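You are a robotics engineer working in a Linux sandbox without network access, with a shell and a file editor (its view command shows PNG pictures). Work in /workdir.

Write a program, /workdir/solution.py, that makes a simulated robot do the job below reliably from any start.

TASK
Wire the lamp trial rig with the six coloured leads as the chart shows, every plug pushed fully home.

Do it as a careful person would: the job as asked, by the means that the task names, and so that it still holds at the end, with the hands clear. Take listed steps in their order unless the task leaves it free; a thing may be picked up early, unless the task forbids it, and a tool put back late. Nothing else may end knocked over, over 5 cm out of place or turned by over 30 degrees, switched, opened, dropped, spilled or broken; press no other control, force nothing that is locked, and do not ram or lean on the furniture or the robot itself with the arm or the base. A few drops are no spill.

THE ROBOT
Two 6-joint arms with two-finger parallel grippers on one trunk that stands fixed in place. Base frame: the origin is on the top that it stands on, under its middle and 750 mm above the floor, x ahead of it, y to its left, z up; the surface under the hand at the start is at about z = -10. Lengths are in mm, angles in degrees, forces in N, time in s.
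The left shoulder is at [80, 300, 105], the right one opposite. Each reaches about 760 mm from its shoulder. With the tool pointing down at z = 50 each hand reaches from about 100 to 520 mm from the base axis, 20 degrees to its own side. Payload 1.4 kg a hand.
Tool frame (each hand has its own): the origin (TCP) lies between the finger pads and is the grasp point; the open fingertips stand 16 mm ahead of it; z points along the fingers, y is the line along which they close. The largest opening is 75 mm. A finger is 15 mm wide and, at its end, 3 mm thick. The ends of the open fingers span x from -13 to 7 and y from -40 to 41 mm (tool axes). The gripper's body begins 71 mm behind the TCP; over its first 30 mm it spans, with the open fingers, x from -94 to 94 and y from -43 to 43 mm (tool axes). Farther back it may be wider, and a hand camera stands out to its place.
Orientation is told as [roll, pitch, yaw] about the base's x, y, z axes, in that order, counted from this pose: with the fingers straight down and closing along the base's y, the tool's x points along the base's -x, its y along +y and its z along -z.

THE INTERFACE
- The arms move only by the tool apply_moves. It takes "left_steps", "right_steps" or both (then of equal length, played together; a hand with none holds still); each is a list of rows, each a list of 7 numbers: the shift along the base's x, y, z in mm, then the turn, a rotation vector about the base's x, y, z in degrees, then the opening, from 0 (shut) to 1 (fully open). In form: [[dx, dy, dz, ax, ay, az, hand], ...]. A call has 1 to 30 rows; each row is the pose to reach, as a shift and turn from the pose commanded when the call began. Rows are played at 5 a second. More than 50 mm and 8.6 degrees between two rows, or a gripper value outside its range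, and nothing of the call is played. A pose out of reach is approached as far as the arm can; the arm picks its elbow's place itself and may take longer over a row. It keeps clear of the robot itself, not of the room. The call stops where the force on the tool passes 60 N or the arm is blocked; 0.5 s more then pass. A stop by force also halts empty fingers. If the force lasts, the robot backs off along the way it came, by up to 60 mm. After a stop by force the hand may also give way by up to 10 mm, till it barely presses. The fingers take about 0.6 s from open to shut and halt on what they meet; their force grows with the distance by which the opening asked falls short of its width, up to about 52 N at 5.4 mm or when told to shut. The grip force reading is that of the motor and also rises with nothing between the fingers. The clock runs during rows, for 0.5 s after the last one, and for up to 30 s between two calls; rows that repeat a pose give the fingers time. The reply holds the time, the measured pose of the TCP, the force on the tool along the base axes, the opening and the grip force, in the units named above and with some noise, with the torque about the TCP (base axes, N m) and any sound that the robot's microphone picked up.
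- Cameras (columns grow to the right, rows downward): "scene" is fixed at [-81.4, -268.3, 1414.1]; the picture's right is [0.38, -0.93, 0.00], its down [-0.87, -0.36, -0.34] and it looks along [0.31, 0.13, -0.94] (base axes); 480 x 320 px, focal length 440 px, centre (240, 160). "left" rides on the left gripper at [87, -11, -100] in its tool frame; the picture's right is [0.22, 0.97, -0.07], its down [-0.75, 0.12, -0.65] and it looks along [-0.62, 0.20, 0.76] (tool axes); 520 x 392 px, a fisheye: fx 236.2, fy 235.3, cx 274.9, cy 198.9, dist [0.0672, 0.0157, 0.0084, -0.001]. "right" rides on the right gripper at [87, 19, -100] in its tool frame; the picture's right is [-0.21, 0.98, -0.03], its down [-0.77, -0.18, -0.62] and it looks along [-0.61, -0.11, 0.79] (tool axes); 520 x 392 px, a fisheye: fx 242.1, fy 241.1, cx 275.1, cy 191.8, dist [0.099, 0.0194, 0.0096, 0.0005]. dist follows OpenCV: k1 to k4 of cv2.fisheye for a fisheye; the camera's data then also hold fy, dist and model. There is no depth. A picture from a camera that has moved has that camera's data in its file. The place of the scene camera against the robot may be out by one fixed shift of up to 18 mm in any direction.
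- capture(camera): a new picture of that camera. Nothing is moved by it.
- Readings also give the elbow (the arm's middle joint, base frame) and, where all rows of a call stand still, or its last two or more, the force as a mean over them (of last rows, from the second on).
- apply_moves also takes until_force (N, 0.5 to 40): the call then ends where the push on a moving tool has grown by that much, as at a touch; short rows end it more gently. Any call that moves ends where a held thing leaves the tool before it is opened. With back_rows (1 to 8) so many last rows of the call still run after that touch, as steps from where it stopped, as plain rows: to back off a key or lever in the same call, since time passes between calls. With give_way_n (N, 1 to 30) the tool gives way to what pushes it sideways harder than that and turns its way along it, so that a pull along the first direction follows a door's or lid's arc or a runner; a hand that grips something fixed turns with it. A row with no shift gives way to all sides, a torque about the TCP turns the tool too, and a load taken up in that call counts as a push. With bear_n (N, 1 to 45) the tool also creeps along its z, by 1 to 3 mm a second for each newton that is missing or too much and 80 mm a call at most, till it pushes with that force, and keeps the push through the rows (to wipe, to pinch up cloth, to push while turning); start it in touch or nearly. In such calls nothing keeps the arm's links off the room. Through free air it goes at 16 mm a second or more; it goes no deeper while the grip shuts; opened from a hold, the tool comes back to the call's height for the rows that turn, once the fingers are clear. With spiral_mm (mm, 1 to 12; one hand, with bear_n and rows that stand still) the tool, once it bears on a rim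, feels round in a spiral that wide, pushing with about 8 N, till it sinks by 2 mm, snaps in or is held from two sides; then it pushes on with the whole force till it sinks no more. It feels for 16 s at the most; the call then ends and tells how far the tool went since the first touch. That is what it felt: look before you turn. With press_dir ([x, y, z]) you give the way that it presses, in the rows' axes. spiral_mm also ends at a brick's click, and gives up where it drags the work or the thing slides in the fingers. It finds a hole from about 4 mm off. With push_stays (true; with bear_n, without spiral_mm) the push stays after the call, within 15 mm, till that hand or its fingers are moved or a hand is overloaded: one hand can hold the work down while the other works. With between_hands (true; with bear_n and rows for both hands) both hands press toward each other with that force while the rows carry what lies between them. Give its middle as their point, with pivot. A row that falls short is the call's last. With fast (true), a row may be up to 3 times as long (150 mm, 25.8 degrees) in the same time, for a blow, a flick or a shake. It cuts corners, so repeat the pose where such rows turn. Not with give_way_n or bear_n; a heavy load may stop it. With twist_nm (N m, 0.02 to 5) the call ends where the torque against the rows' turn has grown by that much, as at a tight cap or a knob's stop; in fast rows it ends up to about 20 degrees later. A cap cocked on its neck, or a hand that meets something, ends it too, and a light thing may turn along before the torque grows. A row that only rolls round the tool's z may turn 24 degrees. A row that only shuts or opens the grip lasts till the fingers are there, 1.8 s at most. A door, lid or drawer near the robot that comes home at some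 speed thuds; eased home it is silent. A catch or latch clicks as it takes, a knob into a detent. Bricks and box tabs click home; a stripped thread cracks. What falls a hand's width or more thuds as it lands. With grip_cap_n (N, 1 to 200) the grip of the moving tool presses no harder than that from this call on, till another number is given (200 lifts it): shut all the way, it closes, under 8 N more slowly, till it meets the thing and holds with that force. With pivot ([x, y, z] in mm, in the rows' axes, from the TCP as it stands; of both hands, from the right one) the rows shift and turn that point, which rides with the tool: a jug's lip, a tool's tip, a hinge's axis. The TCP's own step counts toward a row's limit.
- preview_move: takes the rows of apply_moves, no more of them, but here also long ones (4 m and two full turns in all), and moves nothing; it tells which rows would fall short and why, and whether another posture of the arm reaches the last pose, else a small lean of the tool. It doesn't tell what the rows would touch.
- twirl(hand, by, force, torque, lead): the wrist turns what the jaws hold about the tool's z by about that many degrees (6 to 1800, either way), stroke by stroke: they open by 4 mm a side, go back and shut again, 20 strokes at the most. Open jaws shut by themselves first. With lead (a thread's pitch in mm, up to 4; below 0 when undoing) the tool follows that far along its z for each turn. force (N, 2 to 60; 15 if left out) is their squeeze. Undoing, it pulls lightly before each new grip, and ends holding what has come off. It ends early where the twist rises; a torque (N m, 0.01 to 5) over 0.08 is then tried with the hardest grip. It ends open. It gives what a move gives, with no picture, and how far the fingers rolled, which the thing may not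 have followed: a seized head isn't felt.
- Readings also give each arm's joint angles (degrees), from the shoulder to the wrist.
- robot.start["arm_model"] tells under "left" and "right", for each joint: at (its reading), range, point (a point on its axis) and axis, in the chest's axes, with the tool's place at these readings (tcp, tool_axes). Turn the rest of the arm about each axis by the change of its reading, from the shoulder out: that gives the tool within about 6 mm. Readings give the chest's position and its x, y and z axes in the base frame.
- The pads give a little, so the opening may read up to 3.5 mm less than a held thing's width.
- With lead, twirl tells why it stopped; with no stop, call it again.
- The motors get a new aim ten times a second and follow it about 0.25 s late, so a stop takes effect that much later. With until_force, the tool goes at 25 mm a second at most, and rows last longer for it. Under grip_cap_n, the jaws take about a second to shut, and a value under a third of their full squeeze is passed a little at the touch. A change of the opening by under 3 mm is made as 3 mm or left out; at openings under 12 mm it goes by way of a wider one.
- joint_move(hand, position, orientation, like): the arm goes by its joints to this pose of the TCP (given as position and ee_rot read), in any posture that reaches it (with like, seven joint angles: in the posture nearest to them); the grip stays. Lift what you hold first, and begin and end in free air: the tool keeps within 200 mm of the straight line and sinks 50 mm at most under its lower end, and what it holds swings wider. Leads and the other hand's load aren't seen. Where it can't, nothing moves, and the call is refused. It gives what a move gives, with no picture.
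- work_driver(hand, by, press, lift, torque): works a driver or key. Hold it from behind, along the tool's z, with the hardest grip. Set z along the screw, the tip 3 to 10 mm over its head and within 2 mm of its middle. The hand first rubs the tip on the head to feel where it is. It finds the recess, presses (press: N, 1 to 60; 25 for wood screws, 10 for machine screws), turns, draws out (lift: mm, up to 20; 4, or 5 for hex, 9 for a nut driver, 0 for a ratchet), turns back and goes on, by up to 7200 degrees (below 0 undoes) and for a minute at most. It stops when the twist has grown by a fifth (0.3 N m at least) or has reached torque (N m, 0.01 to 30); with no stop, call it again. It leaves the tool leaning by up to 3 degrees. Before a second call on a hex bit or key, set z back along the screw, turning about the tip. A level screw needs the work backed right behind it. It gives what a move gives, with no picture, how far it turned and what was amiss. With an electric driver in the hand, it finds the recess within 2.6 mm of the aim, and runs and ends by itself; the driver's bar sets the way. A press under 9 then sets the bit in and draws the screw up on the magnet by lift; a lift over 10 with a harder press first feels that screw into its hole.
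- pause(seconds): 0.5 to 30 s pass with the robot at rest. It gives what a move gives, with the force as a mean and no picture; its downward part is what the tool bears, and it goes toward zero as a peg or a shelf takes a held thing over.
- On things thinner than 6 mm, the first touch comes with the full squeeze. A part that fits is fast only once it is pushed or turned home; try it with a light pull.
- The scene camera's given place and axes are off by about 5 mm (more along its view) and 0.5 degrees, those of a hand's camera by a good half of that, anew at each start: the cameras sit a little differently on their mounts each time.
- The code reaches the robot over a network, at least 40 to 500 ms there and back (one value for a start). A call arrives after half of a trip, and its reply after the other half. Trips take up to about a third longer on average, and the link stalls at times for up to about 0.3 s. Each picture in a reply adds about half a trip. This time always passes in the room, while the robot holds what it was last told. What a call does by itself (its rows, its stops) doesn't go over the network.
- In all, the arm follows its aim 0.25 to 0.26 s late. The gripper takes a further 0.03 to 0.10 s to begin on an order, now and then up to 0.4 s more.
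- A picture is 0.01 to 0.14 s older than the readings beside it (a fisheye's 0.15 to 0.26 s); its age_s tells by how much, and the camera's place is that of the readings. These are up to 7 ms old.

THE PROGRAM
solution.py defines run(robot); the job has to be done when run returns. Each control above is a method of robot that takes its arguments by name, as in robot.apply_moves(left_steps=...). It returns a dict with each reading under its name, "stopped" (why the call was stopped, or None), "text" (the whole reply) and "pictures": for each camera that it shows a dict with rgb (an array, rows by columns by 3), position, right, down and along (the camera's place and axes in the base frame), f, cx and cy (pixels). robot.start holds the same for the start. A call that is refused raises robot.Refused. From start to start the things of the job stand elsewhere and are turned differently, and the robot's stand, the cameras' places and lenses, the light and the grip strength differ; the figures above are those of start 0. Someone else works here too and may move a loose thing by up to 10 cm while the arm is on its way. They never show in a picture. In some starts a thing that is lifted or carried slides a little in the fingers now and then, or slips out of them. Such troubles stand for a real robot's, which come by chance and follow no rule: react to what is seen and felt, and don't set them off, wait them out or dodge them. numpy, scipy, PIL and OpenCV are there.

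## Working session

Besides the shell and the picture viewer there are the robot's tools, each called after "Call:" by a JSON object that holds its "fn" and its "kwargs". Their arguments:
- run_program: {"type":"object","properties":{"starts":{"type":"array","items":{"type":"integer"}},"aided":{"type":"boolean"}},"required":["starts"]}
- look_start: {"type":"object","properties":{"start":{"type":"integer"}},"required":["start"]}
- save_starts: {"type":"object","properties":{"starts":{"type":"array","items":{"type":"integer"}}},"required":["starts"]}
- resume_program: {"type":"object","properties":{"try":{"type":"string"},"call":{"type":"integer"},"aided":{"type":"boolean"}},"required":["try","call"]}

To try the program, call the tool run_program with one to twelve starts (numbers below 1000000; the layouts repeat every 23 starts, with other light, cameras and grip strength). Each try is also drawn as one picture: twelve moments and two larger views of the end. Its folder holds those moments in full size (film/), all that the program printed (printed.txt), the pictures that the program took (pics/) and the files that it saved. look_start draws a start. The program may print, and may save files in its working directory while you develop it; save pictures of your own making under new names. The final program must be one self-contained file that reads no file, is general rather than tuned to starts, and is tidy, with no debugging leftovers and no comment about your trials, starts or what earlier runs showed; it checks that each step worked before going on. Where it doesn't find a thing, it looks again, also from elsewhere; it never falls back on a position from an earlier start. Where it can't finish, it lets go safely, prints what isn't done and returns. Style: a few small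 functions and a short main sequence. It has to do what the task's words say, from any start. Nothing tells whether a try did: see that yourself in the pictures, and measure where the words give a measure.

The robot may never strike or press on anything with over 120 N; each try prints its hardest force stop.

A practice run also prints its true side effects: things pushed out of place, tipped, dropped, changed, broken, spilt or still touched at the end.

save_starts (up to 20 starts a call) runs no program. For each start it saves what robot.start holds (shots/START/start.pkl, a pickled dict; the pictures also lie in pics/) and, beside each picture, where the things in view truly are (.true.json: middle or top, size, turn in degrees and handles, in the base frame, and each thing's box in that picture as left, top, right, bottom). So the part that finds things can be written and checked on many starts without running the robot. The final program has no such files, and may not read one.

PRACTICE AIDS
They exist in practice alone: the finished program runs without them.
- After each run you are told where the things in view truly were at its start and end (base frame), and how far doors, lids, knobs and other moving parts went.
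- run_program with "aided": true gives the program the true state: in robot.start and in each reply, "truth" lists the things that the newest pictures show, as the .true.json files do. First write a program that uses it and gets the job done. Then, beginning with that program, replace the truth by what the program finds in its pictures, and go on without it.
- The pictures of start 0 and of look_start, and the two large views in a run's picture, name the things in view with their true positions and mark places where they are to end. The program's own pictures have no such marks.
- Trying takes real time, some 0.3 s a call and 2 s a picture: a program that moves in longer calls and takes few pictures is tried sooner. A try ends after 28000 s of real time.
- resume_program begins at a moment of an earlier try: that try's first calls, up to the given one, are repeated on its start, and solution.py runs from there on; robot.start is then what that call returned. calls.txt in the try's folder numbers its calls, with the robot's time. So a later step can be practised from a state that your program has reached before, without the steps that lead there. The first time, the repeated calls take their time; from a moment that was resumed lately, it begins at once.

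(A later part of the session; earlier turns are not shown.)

```bash
cd /workdir && cat src/g_task.py
```

```text
# ---------------------------------------------------------------- looking at the chart and for plugs

def views_of(cell, spot, yaws, tilts):
    """Looks at a spot from one posture after another, the nearest first."""
    postures = [(arm, arm.solve(frame(spot) @ turn(2, yaw) @ turn(1, 180 - tilt) @ frame((-25, 0, -140))))
                for arm in cell.arms for yaw in yaws for tilt in tilts]
    for arm, joints in sorted((each for each in postures if each[1] is not None),
                              key=lambda each: length(each[1] - each[0].joints)):
        if cell.clearance(arm, [joints]) > 20 and cell.may_take(arm, joints):
            with suppress(Trouble):
                cell.travel(arm, joints)
                yield arm.look()


def read_chart(cell):
    """A field that the views so far don't show plainly gets closer looks; one alone follows from the others."""
    scores = np.max([text_scores(view, cell.rig) for view in cell.views], 0)
    yaws = heading(cell.rig.pose[:, 1]) + np.arange(-45, 46, 15)
    for index, field in enumerate(apply(cell.rig.pose @ BOARD, FIELDS)):
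        views = itertools.islice(views_of(cell, field, yaws, (55, 70, 85)), 3)
        while best_reading(scores)[1][index] < 1 and (view := next(views, None)):
            scores = np.maximum(scores, text_scores(view, cell.rig))
    texts, plainness = best_reading(scores)
    left, colours, right = texts.reshape(3, -1)
    if np.sum(plainness < 0) > 1 or colours.min() < len(SOCKETS):
        raise Trouble("the chart can't be read")
    return {TEXTS[colour]: [TEXTS[end] for end in sorted(ends)] for colour, *ends in zip(colours, left, right)}


def look_at(cell, spot):
    """Looks down on a spot of the bench; tells which points of the map were seen well."""
    view = next(views_of(cell, spot, range(0, 360, 30), (-35, -15, 5, 25)), None)
    return cell.note_bench(view) if view else np.zeros(cell.clutter.shape, bool)


def loose_plugs(cell, colour):
    return [plug for plug in cell.plugs if plug.colour == colour]


def forget(cell, plugs):
    cell.plugs = [plug for plug in cell.plugs if all(plug is not other for other in plugs)]


def search(cell, colour):
    """The loose plugs of a lead; looks over the bench till as many are surely known as there should be."""
    count = len(set(cell.chart[colour]) - cell.filled - cell.stuck)
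    middle = np.mean([MODULES[name.split()[0]][0] for name in cell.chart[colour]])
    offsets = grid(np.arange(-440, 441, 40), np.arange(-280, 161, 40), [0]).reshape(-1, 3)
    spots = apply(cell.rig.pose, offsets[length(offsets).argsort()] + (middle, -210, -SOCKET_HEIGHT))
    doubts = [plug.pose[:3, 3] for plug in loose_plugs(cell, colour) if plug.score < SURE]
    spots = spots[(box_distance(STAND, spots) > 10) & (spots[:, 0] > -100)]
    spots = np.vstack([*cell.hints.pop(colour, []), *doubts, spots])
    while sum(plug.score > SURE for plug in loose_plugs(cell, colour)) < count and len(spots):
        spots = spots[~on_map(look_at(cell, spots[0]), spots) & (length(spots - spots[0]) > 70)]
    return loose_plugs(cell, colour)[:count]


# ---------------------------------------------------------------- handling plugs

# Places to try, left of and over the hole; the wide ring is for a socket that can't be seen.
FEELING = [(0, .2), (0, 2.2), (0, -1.9), (-2.1, .2), (2.1, .2), (1.6, 1.8), (-1.6, -1.5), (-1.6, 1.8), (1.6, -1.5)]
WIDE_FEELING = FEELING + [*4 * level(range(0, 360, 30))[:, :2]]
PUSHES = 7, 17, 25, 32, 38, 43, 47  # in N


def holds_plug(arm):
    return 11.2 < arm.reading("width") < 14.3


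def hover(cell, grasp, plug):
    """Looks at the plug from just over the place to grip it, and gives it as seen from there."""
    cell.travel(grasp.arm, grasp.arm.reach(HOVER @ plug.pose @ grasp.grip))
    forget(cell, [plug])
    view = grasp.arm.look()
    cell.note_bench(view)
    for seen in loose_plugs(cell, plug.colour):
        if apart(seen, plug) < 15 and seen.score < SURE < plug.score:  # the better look tells which way it points
            image = tints(view.rgb)
            seen.pose[:], _ = fit_lying_plug(view, image, *plug_and_ground(view, image, seen.pose), plug.pose, spin=60)
        if apart(seen, plug) < 15 and seen.pose[:3, 0] @ plug.pose[:3, 0] > .9:
            return seen
    raise Trouble(f"the {plug.colour} plug is not where it was seen")


def pick_up(arm, pose):
    """Sets the fingers on the bench, shuts them and lifts."""
    arm.slide(frame(10 * Z) @ pose, rest=0)
    arm.slide(ONTO_BENCH @ pose, step=5, rest=2)
    arm.grip(0)
    arm.taken_at = arm.pose()
    arm.slide(HOVER @ pose, rest=0)


def take(cell, grasp, plug):
    arm, plug = grasp.arm, hover(cell, grasp, plug)
    pick_up(arm, plug.pose @ grasp.grip)
    held = inv(arm.taken_at) @ plug.pose
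    arm.tip = frame(held[:3, 3] * (1, 0, 1)) @ turn(1, heading((held[0, 0], -held[2, 0]))) @ TIP
    arm.tip = arm.tip @ turn(0, 180 * is_reversed(grasp))
    if not holds_plug(arm):
        raise Trouble(f"the {plug.colour} plug was not gripped")
    return plug


def release(arm, away):
    arm.tip = arm.taken_at = None
    arm.grip(22)
    arm.slide(frame(away) @ arm.pose(), rest=0)
    arm.opening = OPEN


def lay(cell, arm, pose):
    cell.travel(arm, arm.reach(HOVER @ pose), step=20, rest=0)
    arm.slide(pose, rest=1)
    release(arm, HOVER[:3, 3])


def move_plug(cell, grasp, plug, place):
    plug = take(cell, grasp, plug)
    lay(cell, grasp.arm, place @ grasp.grip)
    plug.pose[:] = place
    cell.laid.append(place[:3, 3])


def drag_lead(cell, grasp, pose, place):
    cell.travel(grasp.arm, grasp.arm.reach(HOVER @ pose @ grasp.grip))
    pick_up(grasp.arm, pose @ grasp.grip)
    if grasp.arm.reading("width") < .8:
        raise Trouble("the lead was not gripped")
    lay(cell, grasp.arm, place @ grasp.grip)


def tip_from(mouth, arm):
    return (inv(mouth) @ arm.pose() @ arm.tip)[:3, 3]


def bring_tip(grasp, mouth, place, drift, tolerance):
    """Brings the pin's tip to a place from the mouth; drift, how far it lands from its aim, is renewed."""
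    arm = grasp.arm
    for _ in range(4):
        arm.run_up(mouth @ frame(place - drift) @ inv(arm.tip), (4 + .4 * grasp.room) * mouth[:3, 0])
        miss = tip_from(mouth, arm) - place
        drift += miss * (place[0] < 0 or arm.opening > 0, .8, .8)  # in depth only where nothing touches
        if length(drift) > 20:
            raise Trouble("the plug doesn't follow the hand")
        if length(miss * (arm.opening > 0, 1, 1)) < tolerance:
            break


def push_in(cell, arm, mouth, in_hole=False):
    """Pushes harder and harder as long as the pin sinks in straight; tells whether the plug snapped home."""
    arm.heard, lead, first = "", arm.aim - arm.joints, tip_from(mouth, arm)
    depths, moved = [], np.zeros(3)
    for force in PUSHES:
        astray = moved - np.clip(moved, (-99, -1.2, -1), (99, 1.2, .6))
        rest = arm.reach(mouth @ frame(first + moved - astray) @ inv(arm.tip)) + lead
        with suppress(Trouble):
            arm.push(rest, mouth[:3, :3] @ (force * X - astray))
        if "snap" in arm.heard:
            cell.snap_force = min(cell.snap_force, force)
            return True
        moved = tip_from(mouth, arm) - first
        depths.append(moved[0])
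        sinks = in_hole or min(.07 * (force - 7), 1.8) <= depths[-1] - depths[0] < PIN + 3
        if not (sinks or force < cell.snap_force) or length(moved[1:]) > 5 or not holds_plug(arm):
            break
    return False


def draws_out(arm, mouth):
    """Draws the hand back; tells whether the plug came along."""
    with suppress(Trouble):
        arm.slide(mouth @ frame(-10 * X) @ inv(arm.tip), step=5)
    return holds_plug(arm) and tip_from(mouth, arm)[0] < -2


def leave_in(cell, arm, socket, home):
    (cell.filled if home else cell.stuck).add(socket)
    cell.laid.clear()
    release(arm, cell.rig.pose[:3, :3] @ (0, -10, 40))
    if not home:
        raise Trouble(f"the plug in {socket} is not home")


def tip_to_steer(cell, arm, mouth, seen):
    """The held plug's tip, taken as less slanted than seen where the hand has no room to set it straight."""
    for tip in (seen @ turn(1, slant) for slant in (0, 2, -2, 4, -4, 6, -6, 8, -8)):
        at_home = apply(mouth @ frame(PIN * X) @ inv(tip), HAND_BALLS[:, :3])
        clear = min(box_distance(cell.rig.boxes(), at_home) - HAND_BALLS[:, 3]) > 2
        if holds_plug(arm) and clear and cell.fits(arm, mouth @ inv(tip), gap=-10, floor=20) is not None:
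            return tip
    raise Trouble("the plug slipped in the fingers")


def plug_in(cell, grasp, plug, socket):
    plug = take(cell, grasp, plug)
    arm, drift, lean = grasp.arm, np.zeros(3), turn(0, grasp.lean)
    as_taken, views = arm.tip, [arm.look()]
    cell.travel(arm, arm.reach(plugging_pose(cell, grasp, socket)), step=20, rest=0)
    views.append(arm.look())
    mouth = see_socket(cell, views[-1], socket) @ lean
    for offset in WIDE_FEELING if is_reversed(grasp) else FEELING:
        bring_tip(grasp, mouth, (-1 - .4 * grasp.room, 0, 0), drift, tolerance=5)
        views.append(arm.look())
        seen = see_held(views[:1] if is_reversed(grasp) else views[-3:], as_taken)
        arm.tip = tip_to_steer(cell, arm, cell.rig.socket(socket) @ lean, seen)
        mouth = see_socket(cell, views[-1], socket) @ lean
        bring_tip(grasp, mouth, (2.5, *offset), drift, tolerance=1)
        home = push_in(cell, arm, mouth)
        if home or not draws_out(arm, mouth):
            forget(cell, [plug])
            return leave_in(cell, arm, socket, home)
    raise Trouble(f"the plug didn't go into {socket}")


def press_home(cell, grasp, socket):
    """Takes a new grip on a plug that is only part way in, and pushes again."""
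    arm = grasp.arm
    cell.travel(arm, arm.reach(plugging_pose(cell, grasp, socket)))
    mouth = see_socket(cell, arm.look(), socket) @ turn(0, grasp.lean)
    arm.tip = inv(grasp.grip) @ TIP
    bring_tip(grasp, mouth, (PIN - 4, 0, -1), np.zeros(3), tolerance=2)
    arm.grip(0)
    cell.stuck.remove(socket)
    if not holds_plug(arm):
        raise Trouble(f"no plug is in {socket}")
    leave_in(cell, arm, socket, push_in(cell, arm, mouth, in_hole=True))


def let_go(cell, arm):
    """Draws what the hand holds clear of the rig and, if it came along, lays it back where it was taken."""
    def at_rig():
        return arm.tip is not None and tip_from(cell.rig.pose, arm)[1] > -8

    for back in (25, 50):
        with suppress(Trouble):
            if at_rig():
                arm.slide(frame(-back * cell.rig.pose[:3, 1]) @ arm.pose(), step=8, rest=1)
    with suppress(Trouble):
        if arm.taken_at is not None and arm.reading("width") > .8 and not at_rig():
            lay(cell, arm, arm.taken_at)
    with suppress(Trouble):
        if arm.opening < OPEN or arm.tip is not None:
            release(arm, 30 * Z)


# ---------------------------------------------------------------- the job

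def next_steps(cell, colour):
    """What can be done next for a lead, the best first; each is a function and its arguments."""
    sockets, taken = cell.chart[colour], cell.filled | cell.stuck
    for socket in cell.stuck.intersection(sockets):
        yield from ((press_home, grasp, socket) for grasp in plugging_grasps(cell, socket)[:3])
    if taken >= set(sockets):
        return
    plugs = sorted(search(cell, colour), key=lambda plug: apply(inv(cell.rig.pose) @ plug.pose, 100 * X)[0])
    ends = [end for end in zip(plugs[:1] + plugs[-1:], sockets, (1, -1)) if end[1] not in taken]
    anchor = next((cell.rig.socket(name)[:3, 3] for name in sockets if name in taken), None)
    for plug in plugs:
        if fenced_in(cell, plug.pose[:3, 3]):
            yield from itertools.islice(ways_to_drag(cell, colour, plug, anchor), 1)
    yield from itertools.islice((way for end in ends for way in ways_to_plug(cell, *end)), 2)
    yield from itertools.islice((way for end in ends for way in ways_to_move(cell, *end, anchor)), 1)
    yield from ways_to_drag(cell, colour, next((plug for plug in plugs if plug.score > SURE), None), anchor)


def step(cell, colour, failures):
    """Does one step for a lead; from the second failure on, it chooses another each time."""
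    steps = list(itertools.islice(next_steps(cell, colour), max(failures, 1)))
    if not steps:
        raise Trouble(f"no {colour} plug can be found and reached")
    action, *arguments = steps[-1]
    action(cell, *arguments)


def wire(cell, colour):
    """Works at a lead till both its plugs are home, or too much has failed."""
    failures = 0
    for _ in range(14):
        if cell.filled >= set(cell.chart[colour]) or failures > 4:
            return
        try:
            step(cell, colour, failures)
            failures = 0
        except Trouble as trouble:
            print(f"{colour} lead: {trouble}")
            failures += 1
            for arm in cell.arms:
                let_go(cell, arm)
        cell.hints[colour] = [plug.pose[:3, 3] for plug in loose_plugs(cell, colour)]
        forget(cell, loose_plugs(cell, colour))
        cell.contrast *= 0


def precedence(cell, colour):
    """First the leads that would fence in no other plug, and of those the one nearest to the rig."""
    others = [plug for plug in cell.plugs if plug.colour != colour and plug.score > SURE]
    distances = [-(inv(cell.rig.pose) @ plug.pose)[1, 3] for plug in loose_plugs(cell, colour)[:2]]
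    return sum(in_bow(cell, colour, plug.pose[:3, 3], spare=25) for plug in others), np.mean(distances or [np.inf])


def wire_all(cell):
    for _ in range(4):
        waiting = list(cell.chart)
        while waiting:
            waiting.sort(key=lambda colour: precedence(cell, colour))
            wire(cell, waiting.pop(0))
        with suppress(Trouble):
            check_sockets(cell)
        if cell.filled == set(SOCKETS):
            break


def run(robot):
    cell = Cell(robot)
    try:
        calibrate(cell)
        cell.chart = read_chart(cell)
        wire_all(cell)
    except Trouble as trouble:
        print(trouble)
    for arm in cell.arms:
        with suppress(Trouble):
            cell.park(arm)
    missing = sorted(set(SOCKETS) - cell.filled)
    print(f"Not done: no plug is home in {', '.join(missing)}." if missing else "All twelve plugs are home.")
```

```bash
cd /workdir && cat src/f_plan.py
```

```text
# ---------------------------------------------------------------- choosing how to take a plug

HOVER = frame(60 * Z)
ONTO_BENCH = frame(-6 * Z)
# grip: the tool's pose in the plug's axes; lean: the hand's turn about the plug as it is pushed in;
# room: how far the plug is drawn back from the socket for its run-up.
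Grasp = namedtuple("Grasp", "arm grip lean room", defaults=[0, 0])


def grip_pose(tilt, back=0, flip=0):
    """The fingertips at the plug's underside, back mm behind its middle, the hand tilted back by tilt."""
    underside = frame((-back, 0, -RADIUS)) @ turn(2, flip)
    return underside @ turn(1, 180 - tilt) @ frame((-1 - 5 * np.sign(tilt), 0, -15))


PLUGGING_GRIPS = [grip_pose(tilt, back=7) for tilt in (36, 40)]
REVERSED_GRIPS = [grip_pose(tilt, back=5, flip=180) for tilt in (0, -10)]  # need no room behind, but see no socket
LEANS = [0], [-20, 20], [-40, 40], [-55, 55]
MOVING_GRIPS = [grip_pose(tilt, flip=flip) for tilt in (0, 20, -20, 35, -35) for flip in (0, 180)]


def is_reversed(grasp):
    return grasp.grip[1, 1] < 0


def taking_posture(cell, grasp, pose, ask=False):
    """The joint angles with which a plug that lies at this pose is gripped, or None; ask: also ask the robot."""
    for lift, gap, floor in ((frame(), 3, -8), (HOVER, 6, FLOOR)):
        above = cell.fits(grasp.arm, lift @ pose @ grasp.grip, gap, floor)
        if above is None or own_gap(arm_balls(frame(), above)) < 12:
            return None
    joints = grasp.arm.solve(ONTO_BENCH @ pose @ grasp.grip)
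    refused = ask and joints is not None and not cell.may_take(grasp.arm, *np.linspace(above, joints, 4))
    return None if refused else joints


def plugging_pose(cell, grasp, socket, place=None):
    """The tool's pose with the plug's tip at this place from the socket, else where the socket is first looked at."""
    tip = cell.rig.socket(socket) @ frame(place or (-grasp.room, 0, 28))
    return tip @ turn(0, grasp.lean) @ inv(TIP) @ grasp.grip


def plugging_grasps(cell, socket):
    """The plainest grasps with which a plug can be pushed into this socket, the nearer arm first."""
    def works(grasp):
        *poses, beyond = (plugging_pose(cell, grasp, socket, place)
                          for place in (None, (-grasp.room - 6, 0, 0), (PIN, 0, 0), (20, 0, 40)))
        postures = [cell.fits(grasp.arm, pose, gap=3) for pose in poses] + [grasp.arm.solve(beyond, margin=5)]
        return all(joints is not None for joints in postures) and cell.may_take(grasp.arm, *postures[:2])

    arms = sorted(cell.arms, key=lambda arm: length(FEET[arm.name] - cell.rig.socket(socket)[:3, 3]))
    for grips, room, leans in itertools.product((PLUGGING_GRIPS, REVERSED_GRIPS), (20, 12, 6), LEANS):
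        grasps = list(filter(works, itertools.starmap(Grasp, itertools.product(arms, grips, leans, [room]))))
        if grasps:
            return grasps
    raise Trouble(f"{socket} is out of reach")


def moving_grasps(cell, pose):
    """The grasps with which something that lies at this pose can be taken, each with its posture."""
    grasps = itertools.starmap(Grasp, itertools.product(cell.arms, MOVING_GRIPS))
    postures = [(grasp, taking_posture(cell, grasp, pose, ask=True)) for grasp in grasps]
    return [(grasp, joints) for grasp, joints in postures if joints is not None]


def swing(cell, pose, side):
    """How far a plug is turned away from the rig, counted the way round that leaves its lead unlooped.

    side is 1 for the lead's left end and -1 for its right one."""
    return (heading(pose[:3, 0]) - heading(cell.rig.pose[:, 1]) - 90 * side + 180) % 360 - 180 + 90 * side


def turns_by(start, end, angle):
    """Whether the hand, between these postures, turns by that angle and not the other way round."""
    return start is not None and end is not None and abs((end - start) @ (1, 0, 0, 0, 0, -1) - angle) < 180


def carrying_grasp(cell, starts, place, angle):
    """The first of these grasps with which the hand can go on to this place, turning by angle, or None."""
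    for grasp, start in starts:
        end = taking_posture(cell, grasp, place)
        if turns_by(start, end, angle) and cell.may_take(grasp.arm, end):
            return grasp


def in_bow(cell, colour, spots, spare=0):
    """Which spots lie between the rig and the bow that this lead makes once it is wired."""
    left, right = (cell.rig.socket(name)[:3, 3] for name in cell.chart[colour])
    local = (spots - (left + right) / 2) @ cell.rig.pose[:3, :2]
    return length(local / (length(right - left) / 2 + 20 + spare, 140 + spare)) < 1


def fenced_in(cell, spots):
    """Which spots lie behind a wired lead; a plug lifted from there would be threaded through it."""
    return sum(in_bow(cell, colour, spots) * (cell.filled >= set(ends)) * 1 for colour, ends in cell.chart.items()) > 0


def roomy(cell, spots):
    """Which spots lie in the open before the rig."""
    from_foot = np.min([length(spots - foot) for foot in FEET.values()], 0)
    before_rig = (apply(inv(cell.rig.pose), spots)[:, 1] < -70) & ~fenced_in(cell, spots)
    return before_rig & (160 < from_foot) & (from_foot < 500) & (length(spots) > 140) & (spots[:, 0] > 30)


def places_to_lay(cell, plug, socket, side, anchor):
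    """Places for a plug and the turn to each; first those that are bare and bend its lead gently."""
    start, mouth = plug.pose[:3, 3], cell.rig.socket(socket)[:3, 3]
    spots = start + cell.random.uniform((-300, -300, 0), (300, 300, 0), (4000, 3))
    swings = cell.random.uniform(-150, 150, len(spots))
    turns = swings - swing(cell, plug.pose, side)
    bent = apply(plug.pose, 140 * (np.sinc(turns / 360)[:, None] * level(turns / 2) - X))
    costs = length(spots - bent) + .6 * abs(turns) + 1500 * on_map(cv2.blur(cell.clutter, (35, 35)), spots)
    for earlier in cell.laid[:-1]:  # places at which it didn't stay
        costs += 200 * (length(spots - earlier) < 100)
    allowed = roomy(cell, spots)
    if anchor is not None:
        allowed &= length(spots - anchor) < max(length(start - anchor), length(mouth - anchor))
    return [(frame(spots[i], plug.pose[:3, :3]) @ turn(2, turns[i]), turns[i]) for i in np.argsort(costs) if allowed[i]]


def ways_to_plug(cell, plug, socket, side):
    for grasp in plugging_grasps(cell, socket):
        start = taking_posture(cell, grasp, plug.pose)
        end = grasp.arm.solve(plugging_pose(cell, grasp, socket))
        if turns_by(start, end, -swing(cell, plug.pose, side)) and cell.may_take(grasp.arm, start):
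            yield plug_in, grasp, plug, socket


def ways_to_move(cell, plug, socket, side, anchor):
    """Ways to lay a plug where it can be taken to its socket, if possible even after it has swung back."""
    def suits(place, spare, ask):
        swung = (place @ frame(-30 * X) @ turn(2, by) @ frame(30 * X) for by in (-spare, spare, 0))
        return all(any(taking_posture(cell, grasp, pose, ask) is not None for grasp in later) for pose in swung)

    starts, later = moving_grasps(cell, plug.pose), plugging_grasps(cell, socket)
    places = places_to_lay(cell, plug, socket, side, anchor) if starts else []
    for spare, (place, angle) in itertools.product((25, 5), places):
        grasp = suits(place, spare, ask=False) and carrying_grasp(cell, starts, place, angle)
        if grasp and suits(place, spare, ask=True):
            yield move_plug, grasp, plug, place


def free_stretches(cell, colour, plug, anchor):
    """Poses at which a lead lies free to be gripped; plug is None if it is hidden."""
    if plug:
        for back in (90, 200):
            look_at(cell, apply(plug.pose, -back * X))
        near = length(BENCH_MAP - apply(plug.pose, -120 * X)) < 170
    else:
        near = length(BENCH_MAP - np.mean([cell.rig.socket(name)[:3, 3] for name in cell.chart[colour]], 0)) < 550
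    near &= (box_distance(cell.obstacles(), BENCH_MAP) > 12) & ~fenced_in(cell, BENCH_MAP)
    if anchor is not None:
        near &= length(BENCH_MAP - anchor) > 100  # nearer to its socket the lead hangs in the air
    height = frame((cell.rig.bench() + RADIUS) * Z)
    return [height @ pose for pose in find_lead(cell.contrast * near[..., None], colour)]


def ways_to_drag(cell, colour, plug, anchor):
    """Ways to draw a plug into the open by its lead; anchor is where its other end is plugged in, or None."""
    poses = free_stretches(cell, colour, plug, anchor)
    if not poses:
        return
    start = cell.rig.pose[:3, 3] if anchor is None else anchor
    end = (plug.pose if plug else max(poses, key=lambda pose: length(pose[:3, 3] - start)))[:3, 3]
    for pose in sorted(poses, key=lambda pose: abs(length(pose[:3, 3] - end) - 70))[::4]:
        spots = pose[:3, 3] + cell.random.uniform((-200, -200, 0), (200, 200, 0), (400, 3))
        pulls = length(spots - end) - length(pose[:3, 3] - end)
        costs = length(spots - pose[:3, 3]) - .7 * pulls - 200 * roomy(cell, end + pulls[:, None] * unit(spots - end))
        allowed = (pulls > 70) & roomy(cell, spots)
        if anchor is not None:
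            allowed &= length(spots - anchor) < max(length(pose[:3, 3] - anchor), 130)
        starts = moving_grasps(cell, pose) if allowed.any() else []
        for place in (frame(spots[i], pose[:3, :3]) for i in np.argsort(costs) if allowed[i]):
            grasp = carrying_grasp(cell, starts, place, 0)
            if grasp:
                yield drag_lead, grasp, pose, place
                break
```

```bash
cd /workdir && ls runs/035_start2319 runs/035_start2319/film && cat runs/035_start2319/printed.txt | cut -c1-200 | head -60; python3 dev/sm.py 035_start2319 | grep -v "w1[0-9.]*t*p* IN$" | cut -c1-200 | head -70
```

```text
runs/035_start2319:
calls.txt
dev.txt
film
film.png
log.pkl
pics
printed.txt
solution.py

runs/035_start2319/film:
00_0s.png
01_53s.png
02_94s.png
03_184s.png
04_292s.png
05_451s.png
06_622s.png
07_856s.png
08_1053s.png
09_1300s.png
10_1522s.png
11_1814s.png
red lead: the red plug is not where it was seen
red lead: the plug doesn't follow the hand
red lead: the plug doesn't follow the hand
red lead: no red plug can be found and reached
red lead: no red plug can be found and reached
red lead: no red plug can be found and reached
red lead: no red plug can be found and reached
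red lead: no red plug can be found and reached
red lead: no red plug can be found and reached
red lead: no red plug can be found and reached
red lead: no red plug can be found and reached
red lead: no red plug can be found and reached
red lead: no red plug can be found and reached
red lead: no red plug can be found and reached
red lead: no red plug can be found and reached
red lead: no red plug can be found and reached
red lead: no red plug can be found and reached
red lead: no red plug can be found and reached
red lead: no red plug can be found and reached
red lead: no red plug can be found and reached
red lead: no red plug can be found and reached
red lead: no red plug can be found and reached
red lead: no red plug can be found and reached

500 v-1 bla press_home r(t36) DRIVER INtttpppp IN press_home
545 v4 yel.x9 (326,-487|-79) 0.82 r(t36) WARM IN h13:.79 w12.3t held(0.8,0.3,-5)tttpppp IN
603 v16 red... (319,-678|-101) 0.94 r(t36) COOL IN !red plug is not where it was seen
620 v19 red.x4 (375,-272|53) 0.81 r(t36) DRIVER 1 h24:.71 w12.3t !plug doesn't follow hand lay
656 v26 red.x5 (369,-258|28) 0.86 r(t40) DRIVER 1 h32:.94 w12.0t !plug doesn't follow hand lay
697 v34 red.x21 move(353,-537|-161) 0.99 r(t-20) (283,-597|-119) h53:.99 w12.0 lay
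803 v53 red.x9 (278,-591|-126) 0.98 r(t36) COOL IN h63:.90 w12.0t held(0.2,-2.9,-9)ttttpppp IN
867 v66 red... !no red plug can be found and reached
883 v69 red... !no red plug can be found and reached
899 v72 red... !no red plug can be found and reached
915 v75 red... !no red plug can be found and reached
931 v78 red... !no red plug can be found and reached check_sockets
962 v84 red.x10 !no red plug can be found and reached
1004 v93 red... !no red plug can be found and reached
1020 v96 red... !no red plug can be found and reached
1036 v99 red... !no red plug can be found and reached
1052 v102 red... !no red plug can be found and reached check_sockets
1083 v108 red.x10 !no red plug can be found and reached
1125 v117 red... !no red plug can be found and reached
1141 v120 red... !no red plug can be found and reached
1157 v123 red... !no red plug can be found and reached
1173 v126 red... !no red plug can be found and reached check_sockets
1204 v132 red.x19 !no red plug can be found and reached
1294 v150 red.x10 !no red plug can be found and reached
1336 v159 red... !no red plug can be found and reached
1352 v162 red... !no red plug can be found and reached
1368 v165 red... !no red plug can be found and reached check_sockets end ['DRIVER 1'] real 2271
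```

```bash
cd /workdir && cat src/e_cell.py dev/hook.py dev/lib.py
```

```text
# ---------------------------------------------------------------- the work place

FLOOR = 25  # height over the bench that is left to the leads
OPEN = 27  # opening of the fingers around a plug
STAND = [box(frame(), -20 * Z, 32 * Z, 54), box(frame(), 0 * Z, 95 * Z, 32), box(frame(), -40 * X, 1400 * Z, 18)]
STAND += [box(frame(foot), (-44, -110, -20), (44, 110, 3)) for foot in FEET.values()]
STAND += [box(frame(foot), 0 * Z, 70 * Z, 33) for foot in FEET.values()]


def first_look(arms, start):
    scene, views = View(start["pictures"]["scene"]), [arm.view(start) for arm in arms]
    balls = np.vstack([arm.balls(arm.joints) for arm in arms])
    return spot_rig([scene, *views], [ball_mask(scene, balls), *map(gripper_mask, views)])


class Cell:
    """The two arms, the rig, and what is known to be in its sockets."""

    def __init__(self, robot):
        self.arms = [Arm(robot, name) for name in FEET]
        self.rig = first_look(self.arms, robot.start)
        for arm in self.arms:
            arm.parked = parking_posture(self.rig, FEET[arm.name])
        self.views = []  # of the rig's front
        self.chart = {}  # for each colour its left and its right socket
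        self.filled, self.stuck = set(), set()  # sockets whose plug is home, or only part way in
        self.plugs = []  # that lie loose
        self.hints = {}  # for each colour, where to look first
        self.laid = []  # where plugs were laid since one last went home
        self.clutter, self.contrast = np.full(BENCH_MAP.shape[:2], .2), 0 * BENCH_MAP
        self.margin = 45  # that the arms keep from everything on their way; less once they are calibrated
        self.snap_force = 30  # by which a pin that is on its hole has begun to sink
        self.random = np.random.default_rng(0)

    def note_bench(self, view):
        """Renews the list of loose plugs and the map of clutter; tells which points were seen well."""
        plane = BENCH_MAP + (self.rig.bench() + RADIUS) * Z
        seen = in_sight(view, plane, self.obstacles()) & (abs(apply(inv(self.rig.pose), plane)[..., 0]) < HALF_BENCH)
        well_seen = cv2.erode(seen.astype(np.uint8), np.ones((19, 19))) > 0
        if well_seen.any():
            found, contrast = find_plugs(view, plane, seen)
            self.contrast[seen], self.clutter[seen] = contrast[seen], length(contrast[seen]) > .25
            earlier = [plug for plug in self.plugs
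                       if not on_map(well_seen, plug.pose[:3, 3]) or any(apart(plug, new) < 6 for new in found)]
            self.plugs = []
            for plug in sorted(found + earlier, key=lambda plug: -plug.score):
                if all(apart(plug, kept) > (22 if plug.colour == kept.colour else 10) for kept in self.plugs):
                    self.plugs.append(plug)
        return well_seen

    def obstacles(self):
        return self.rig.boxes() + STAND + [box(self.rig.socket(name), -34 * X, 0 * X, 8) for name in self.filled]

    def other(self, arm):
        return self.arms[1 - self.arms.index(arm)]

    def clearance(self, arm, path, floor=FLOOR):
        """The gap between the arm and everything else, for each posture of a path."""
        balls = np.array([arm.balls(joints) for joints in path])
        centres, radii = balls[:, 3:, :3], balls[:, 3:, 3]
        fixed = np.minimum(box_distance(self.obstacles(), centres), centres[..., 2] - self.rig.bench() - floor)
        other = self.other(arm).balls(self.other(arm).parked)
        return np.min([(fixed - radii).min(1), [min(ball_gap(each, other) - 35, own_gap(each)) for each in balls],
                       *(length((path - joints) * SWEEP) - 15 for joints in arm.barred)], 0)

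    def fits(self, arm, pose, gap, floor=FLOOR):
        """The joint angles for a pose at which the arm keeps clear, or None."""
        joints = arm.solve(pose)
        return joints if joints is not None and self.clearance(arm, [joints], floor) >= gap else None

    def may_take(self, arm, *postures):
        """Whether the robot lets the arm go through these postures and bend its elbow a little more."""
        aims = [*np.linspace(arm.aim, postures[0], 10)[1:-1], *postures, postures[-1] + (0, 0, 1.5, 0, 0, 0)]
        rows, why = arm.refused_rows(aims)
        if "other arm" in why:
            self.park(self.other(arm))
            rows, why = arm.refused_rows(aims)
        return not rows or rows[-1] <= 8 or rows[0] <= 6 and "another posture" in why

    def routes(self, arm, goal, step):
        """First the least bent ways that keep the margin, or gain it soon if they start or end closer."""
        first, last = self.clearance(arm, [arm.joints, goal]) - 2
        narrow = []
        for size in np.linspace(0, 200, 150):
            path = arm.arc(goal, size * unit(self.random.normal(size=3) + Z / 2), step)
            if path is not None:
                gain = 3 * np.arange(len(path))
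                wanted = np.minimum(np.minimum(first + gain, last + gain[::-1]), self.margin)
                lack = (wanted - self.clearance(arm, path)).max()
                if lack <= 0:
                    yield path
                elif lack < self.margin / 2:
                    narrow.append((lack, size, path))
        yield from (path for _, _, path in sorted(narrow))

    def travel(self, arm, goal, step=35, rest=3):
        """Only one arm is out at a time."""
        if goal is not arm.parked:
            self.park(self.other(arm))
        routes = self.routes(arm, goal, step)
        path = next(routes, None)
        if path is None:
            raise Trouble(f"no free way for the {arm.name} arm")
        if not arm.may_follow(path):
            path = next(filter(arm.may_follow, itertools.islice(routes, 7, None, 8)), path)
        arm.go_warily(path, rest)
        if not arm.aim_is_known:
            with suppress(Trouble):
                arm.renew_aim()

    def park(self, arm):
        if abs(arm.joints - arm.parked).max() > 5:
            self.travel(arm, arm.parked, rest=0)


# ---------------------------------------------------------------- measuring the rig and the arms

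def softened(misses, scale):
    """Residuals in which those far beyond scale count for little."""
    size = length(misses)[:, None] / scale + 1e-9
    return (misses / scale * np.sqrt(np.log1p(size ** 2)) / size).ravel()


def mark_misses(view, rig, marks):
    return (unit(apply(inv(view.pose), rig.points(marks[:, 0], marks[:, 1]))) - marks[:, 2]) * view.focal[0]


def viewpoints(cell, arm, count):
    """Postures, as unlike as can be, from which the arm's camera sees the rig's front."""
    found = []
    for _ in range(3000):
        across, back, up, swing, tilt = cell.random.uniform((-450, -240, 30, -95, -10), (450, -70, 120, 95, 40))
        pose = cell.rig.pose @ frame((across, back, up)) @ turn(2, 90 + swing) @ turn(1, 180 - tilt)
        if len(found) < 150 and abs(across - 1.5 * swing) < 430 and length(pose[:2, 3] - FEET[arm.name][:2]) < 500:
            joints = cell.fits(arm, pose, gap=42)
            found += [] if joints is None else [joints]
    chosen = found[:1]
    while len(chosen) < min(count, len(found)):
        chosen.append(found[cdist(found, chosen).min(1).argmax()])
    return sorted(chosen, key=lambda joints: joints[5] - joints[0])


def fit_errors(cell, tolerance):
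    """Finds the rig's place and size and the arms' errors that best explain the marks in all views."""
    spread = np.r_[50, 50, 15, 5, .04, ERROR_SPREAD.ravel(), ERROR_SPREAD.ravel()]
    expected = np.r_[cell.rig.pose[:3, 3], heading(cell.rig.pose[:, 1]), 1, np.zeros(2 * ERROR_SPREAD.size)]

    def residuals(numbers):
        cell.rig = rig_at(*numbers[:5])
        for arm, errors in zip(cell.arms, numbers[5:].reshape(2, -1, 6)):
            arm.errors = errors.copy()
        misses = np.vstack([mark_misses(view.arm.place_view(view), cell.rig, view.marks) for view in cell.views])
        return np.r_[softened(misses, tolerance), (numbers - expected) / spread]

    start = np.r_[expected[:4], cell.rig.size, np.ravel([arm.errors for arm in cell.arms])]
    residuals(least_squares(residuals, start, x_scale=spread, max_nfev=7).x)


def recognise_rig(cell):
    """Fits ever more closely; tells how many marks in a view lie just where the fit puts them, for the worse arm."""
    for arm in cell.arms:
        arm.errors = np.zeros_like(ERROR_SPREAD)
    for reach, tolerance in ((70, 25), (30, 10), (15, 4), (8, 2), (5, 1)):
        for view in cell.views:
            view.marks = (find_names if reach > 20 else find_marks)(view.arm.place_view(view), cell.rig, reach)
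        fit_errors(cell, tolerance)
    return min(np.mean([np.sum(length(mark_misses(view, cell.rig, view.marks)) < 2)
                        for view in cell.views if view.arm is arm]) for arm in cell.arms)


def calibrate(cell):
    """Looks at the rig's front from many postures of each arm, and again if too little was recognised."""
    for arm in cell.arms:
        arm.opening = OPEN
        with suppress(Trouble):
            cell.park(arm)
    for enough in (5, 4, 3):
        for arm in cell.arms:
            for joints in viewpoints(cell, arm, 12):
                with suppress(Trouble):
                    cell.travel(arm, joints)
                    cell.views.append(arm.look())
        if {view.arm for view in cell.views} == set(cell.arms) and recognise_rig(cell) > enough:
            cell.margin = 15
            for view in cell.views:
                cell.note_bench(view)
            return
    raise Trouble("the rig was not recognised")


def open_holes(cell, marks):
    """The sockets whose holes are among these marks."""
    points = cell.rig.points(marks[:, 0], marks[:, 1])
    return {name for name in SOCKETS if np.any(length(points - cell.rig.socket(name)[:3, 3]) < 1)}


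def check_sockets(cell):
    """Looks again from where the empty sockets were seen; a hole shows only if no plug is in it."""
    views, unchecked = list(cell.views), set(SOCKETS)
    while views:
        views.sort(key=lambda view: len(open_holes(cell, view.marks) & unchecked))
        view = views.pop()
        if sought := open_holes(cell, view.marks) & unchecked:
            with suppress(Trouble):
                cell.travel(view.arm, view.joints)
                empty = open_holes(cell, find_marks(view.arm.look(), cell.rig, 5))
                cell.filled -= empty
                cell.stuck = (cell.stuck | sought) - empty - cell.filled
                unchecked -= sought


def see_socket(cell, view, name):
    """Where a socket is against the hand, by the marks around it."""
    marks = find_marks(view, cell.rig, 12)

    def rig(six):
        return Rig(view.tool @ nudge(six) @ inv(view.tool) @ cell.rig.pose, cell.rig.size)

    def residuals(six):
        return np.r_[softened(mark_misses(view, rig(six), marks), .7), six / (4, 4, 4, .5, .5, .5)]

    return rig(least_squares(residuals, np.zeros(6)).x).socket(name)


import pickle as _pk, time as _t, traceback as _tb, copy as _cp, os as _os
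np.set_printoptions(precision=1,suppress=True,linewidth=200)
_count_previews=True; VIEWS=[]; CELLS=[]; CALLS=[]; SNAPS={}; EVENTS=[]; _f=open('dev.txt','w'); _t0=_t.time(); _stack=[]
def log(*a): print('%4d %4.0f v%d'%(len(CALLS),max([c[2].get('time_s',0) for c in CALLS[-3:]]+[0]),len(VIEWS)-1),*a,file=_f,flush=True)
_look=Arm.look
def _l(s): v=_look(s); v.call=len(CALLS); v.tip=s.tip; v.why=list(_stack); v.filled=set(CELLS[0].filled); VIEWS.append(v); return v
Arm.look=_l
_mt=Cell.may_take
def _m(c,s,*j): r=_mt(c,s,*j); EVENTS.append(('may_take',len(CALLS),len(CALLS),[s.name,s.aim,j[-1]],r)); r or log('refusal'); return r
_mf=Arm.may_follow
def _m2(s,p): r=_mf(s,p); r or log('R'); return r
Arm.may_follow=_m2
Cell.may_take=_m
_ci=Cell.__init__
def _c(s,r): CELLS.append(s); _ci(s,r)
Cell.__init__=_c
def _s(a):
    if isinstance(a,Plug): return '%s%s %.2f'%(a.colour,_s(a.pose),a.score)
    if isinstance(a,Grasp): return '%s(t%.0f,l%d)'%(a.arm.name,np.degrees(np.arctan2(a.grip[0,2],-a.grip[2,2])),a.lean)+('R%d'%a.room if 0<a.room<20 else '')+'F'*int(a.grip[1,1]<0)
    if isinstance(a,Arm): return a.name
    if isinstance(a,(Cell,View)): return ''
    if isinstance(a,np.ndarray): return '(%.0f,%.0f,%.0f|%.0f)'%(*a[:3,3],heading(a[:3,0])) if a.shape==(4,4) else str(a) if a.size<8 else ''
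    if isinstance(a,(tuple,list)): return '['+' '.join(filter(None,map(_s,a)))+']'
    return '%.2f'%a if isinstance(a,float) else str(a)
def _plain(a):
    if isinstance(a,Arm): return a.name
    if isinstance(a,(Cell,View)): return None
    if isinstance(a,(tuple,list)): return [_plain(x) for x in a]
    return None if isinstance(a,np.ndarray) and a.size>1000 else a
def _state(c):
    d={k:_cp.deepcopy(v) for k,v in c.__dict__.items() if k not in('arms','plugs','views','contrast')}; d['clutter']=d['clutter'].astype(np.float16); d['views']=[(v.arm.name,v.joints,v.marks) for v in c.views]; d['rig']=tuple(c.rig)
    return dict(cell=d,plugs=[tuple(p) for p in c.plugs],arms=[{k:_cp.deepcopy(v) for k,v in a.__dict__.items() if k not in('robot','reply')} for a in c.arms])
def _wrap(n):
    g=globals()[n]
    def f(*a,**k):
        if n=='step' and _t.time()-_t0>4500: raise RuntimeError('dev time limit')
        if n=='step': SNAPS[len(CALLS)]=_state(a[0]); log('== step',_s(a))
        if n in('plug_in','move_plug','drag_lead'): log('plan',n,_s(a[2]),_s(a[1]),_s(a[3]))
        if n=='press_home': log('plan',n,_s(a[1]),_s(a[2]))
        _stack.append(n); c0=len(CALLS)
        try: r=g(*a,**k)
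        except Trouble as e:
            if n=='step': log('TROUBLE',e)
            raise
        finally: _stack.pop()
        EVENTS.append((n,c0,len(CALLS),_plain(a),_plain(r)))
        if n=='take': log(n,a[1].arm.reading('width'),a[1].arm.tip[:3,3])
        elif n=='push_in': log(n,r)
        elif n not in('step','bring_tip','plug_in','move_plug','drag_lead'): log(n,_s(a) if n in('look_at',) else '',_s(r))
        return r
    globals()[n]=f
for _n in 'step hover take push_in look_at lay plug_in move_plug drag_lead let_go bring_tip check_sockets read_chart press_home'.split():
    if _n in globals(): _wrap(_n)
_br=best_reading; _last=[0]
def best_reading(s):
    r=_br(s)
    if _last[0]!=len(VIEWS): _last[0]=len(VIEWS); log('plain',np.sort(r[1])[:3],r[1].argsort()[:3])
    return r
_ss=see_socket
def see_socket(c,v,n):
    r=_ss(c,v,n); a=v.arm
    if a.tip is not None: log('    F',1.5 if 'bring_tip' in _stack else 0,'tip',tip_from(r,a))
    return r
_sh=see_held
def see_held(v,t):
    r=_sh(v,t); d=inv(t)@r; log('held(%.1f,%.1f,%.0f)'%(*d[1:3,3],np.degrees(d[2,0]))); return r
_tf=tip_from
def tip_from(m,a):
    r=_tf(m,a)
    if _stack[-1] in('bring_tip','push_in'): log('    F',1.5 if _stack[-1]=='bring_tip' else 'p','tip',r)
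    return r
class _R:
    def __init__(s,r): s.r=r; s.start=r.start; s.Refused=r.Refused
    def __getattr__(s,n):
        def f(**k):
            r=getattr(s.r,n)(**k)
            if n=='preview_move':
                if _count_previews: CALLS.append((n,{},{'text':r['text']}))
                return r
            CALLS.append((n,k,{a:b for a,b in r.items() if a!='pictures'}))
            x={a:r[a] for a in set(r)-set(s.start) if 'mean' not in a and 'allow' not in a and 'hardest' not in a and a not in('taken','truth','stops so far')}
            if x or r['stopped']: log('EXTRA',x,r['stopped'])
            return r
        return f
_run=run
def _resume(robot,name,call):
    S=_pk.load(open(f'/workdir/runs/{name}/log.pkl','rb'))['snaps'][call]; c=Cell.__new__(Cell); c.stuck=set(globals().get('STUCK',())); c.__dict__.update(S['cell']); c.clutter=c.clutter.astype(float); c.rig=Rig(*c.rig); CELLS.append(c)
    c.plugs=[Plug(*p) for p in S['plugs']]; c.arms=[]
    for d in S['arms']: a=Arm.__new__(Arm); a.__dict__.update(d); a.robot=robot; a.reply=robot.start; c.arms.append(a)
    CALLS.extend([('old',{},{})]*call); c.contrast=0*BENCH_MAP
    c.views=[type('V',(),dict(arm=c.arms[n=='right'],joints=j,marks=m)) for n,j,m in c.views]; wire_all(c)
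    for a in c.arms: c.park(a)
def run(robot):
    try: _resume(_R(robot),*RESUME) if 'RESUME' in globals() else _run(_R(robot))
    except Exception as e: log(_tb.format_exc()); print('CRASH',repr(e))
    finally:
        c=CELLS[0]; log('end',sorted(set(SOCKETS)-c.filled),'real %.0f'%(_t.time()-_t0))
        _pk.dump(dict(numbers=[*c.rig.pose[:3,3],heading(c.rig.pose[:,1]),c.rig.size],errors=[a.errors for a in c.arms],calls=CALLS,start=robot.start,snaps=SNAPS,events=EVENTS,
                      views=[dict(v.__dict__,arm=v.arm.name,rgb=None) for v in VIEWS]),open('log.pkl','wb'))
import os; os.environ['OPENBLAS_NUM_THREADS']='1'
import sys,glob,pickle,json,time; sys.path.insert(0,'/workdir/dev')
for _f in sorted(glob.glob('/workdir/src/*.py')): exec(compile(open(_f).read(),_f,'exec'))
from mont import mont
from cam import load,truth
np.set_printoptions(precision=2,suppress=True,linewidth=170)
def calviews(f):
    x,D=pickle.load(open(f,'rb')); S=[]
    for d in D: v=View.__new__(View); v.__dict__.update(d); S.append(v)
    return x,S
def loadrun(run):
    """A cell and the views of a logged try."""
    D=pickle.load(open(f'/workdir/runs/{run}/log.pkl','rb')); g=globals(); old=g['spot_rig']; g['spot_rig']=lambda *v:rig_at(*D['numbers'])
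    c=Cell(type('R',(),dict(start=D['start'] if 'scene' in D['start'].get('pictures',{}) else load(int(run.split('start')[1]))))); g['spot_rig']=old; c.margin=15
    for a,e in zip(c.arms,D['errors']): a.errors=e
    V=[]
    for d in D['views']: v=View.__new__(View); v.__dict__.update(d); v.arm=c.arms[d['arm']=='right']; V.append(v)
    F=[f for f in sorted(glob.glob(f'/workdir/runs/{run}/pics/*.png'),key=lambda f:int(os.path.basename(f).split('_')[0])) if 'scene' not in f][-len(V):]
    for v,f in zip(V,F):
        v.file=f; assert v.arm.name in os.path.basename(f)
        if v.rgb is None: v.rgb=cv2.imread(f)[...,::-1].copy()
    c.D=D
    return c,V,D['calls']
def show(V,idx,out='/workdir/v/a.png',cols=4,s=1.,crop=None,draw=None):
    ims=[]
    for i in idx:
        im=(255*(V[i].rgb[...,::-1]/255.)**.75).astype(np.uint8); im=cv2.resize(im,None,fx=s,fy=s,interpolation=cv2.INTER_CUBIC)
        if draw:
            for p,col in draw(V[i]):
                for q in V[i].pixels(p).reshape(-1,2): cv2.circle(im,tuple(((q+.5)*s).astype(int)),1,col,-1)
        if crop:
            x,y=(V[i].pixels(apply(V[i].tool,(0,0,15)))*s).astype(int); w,h=int(crop[0]*s/2),int(crop[1]*s/2); im=im[y-h:y+h,x-w:x+w]
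        im=im[::-1,::-1].copy(); cv2.putText(im,str(i),(3,14),0,.5,(0,255,255),1); ims.append(im)
    mont(ims,out,cols)
```

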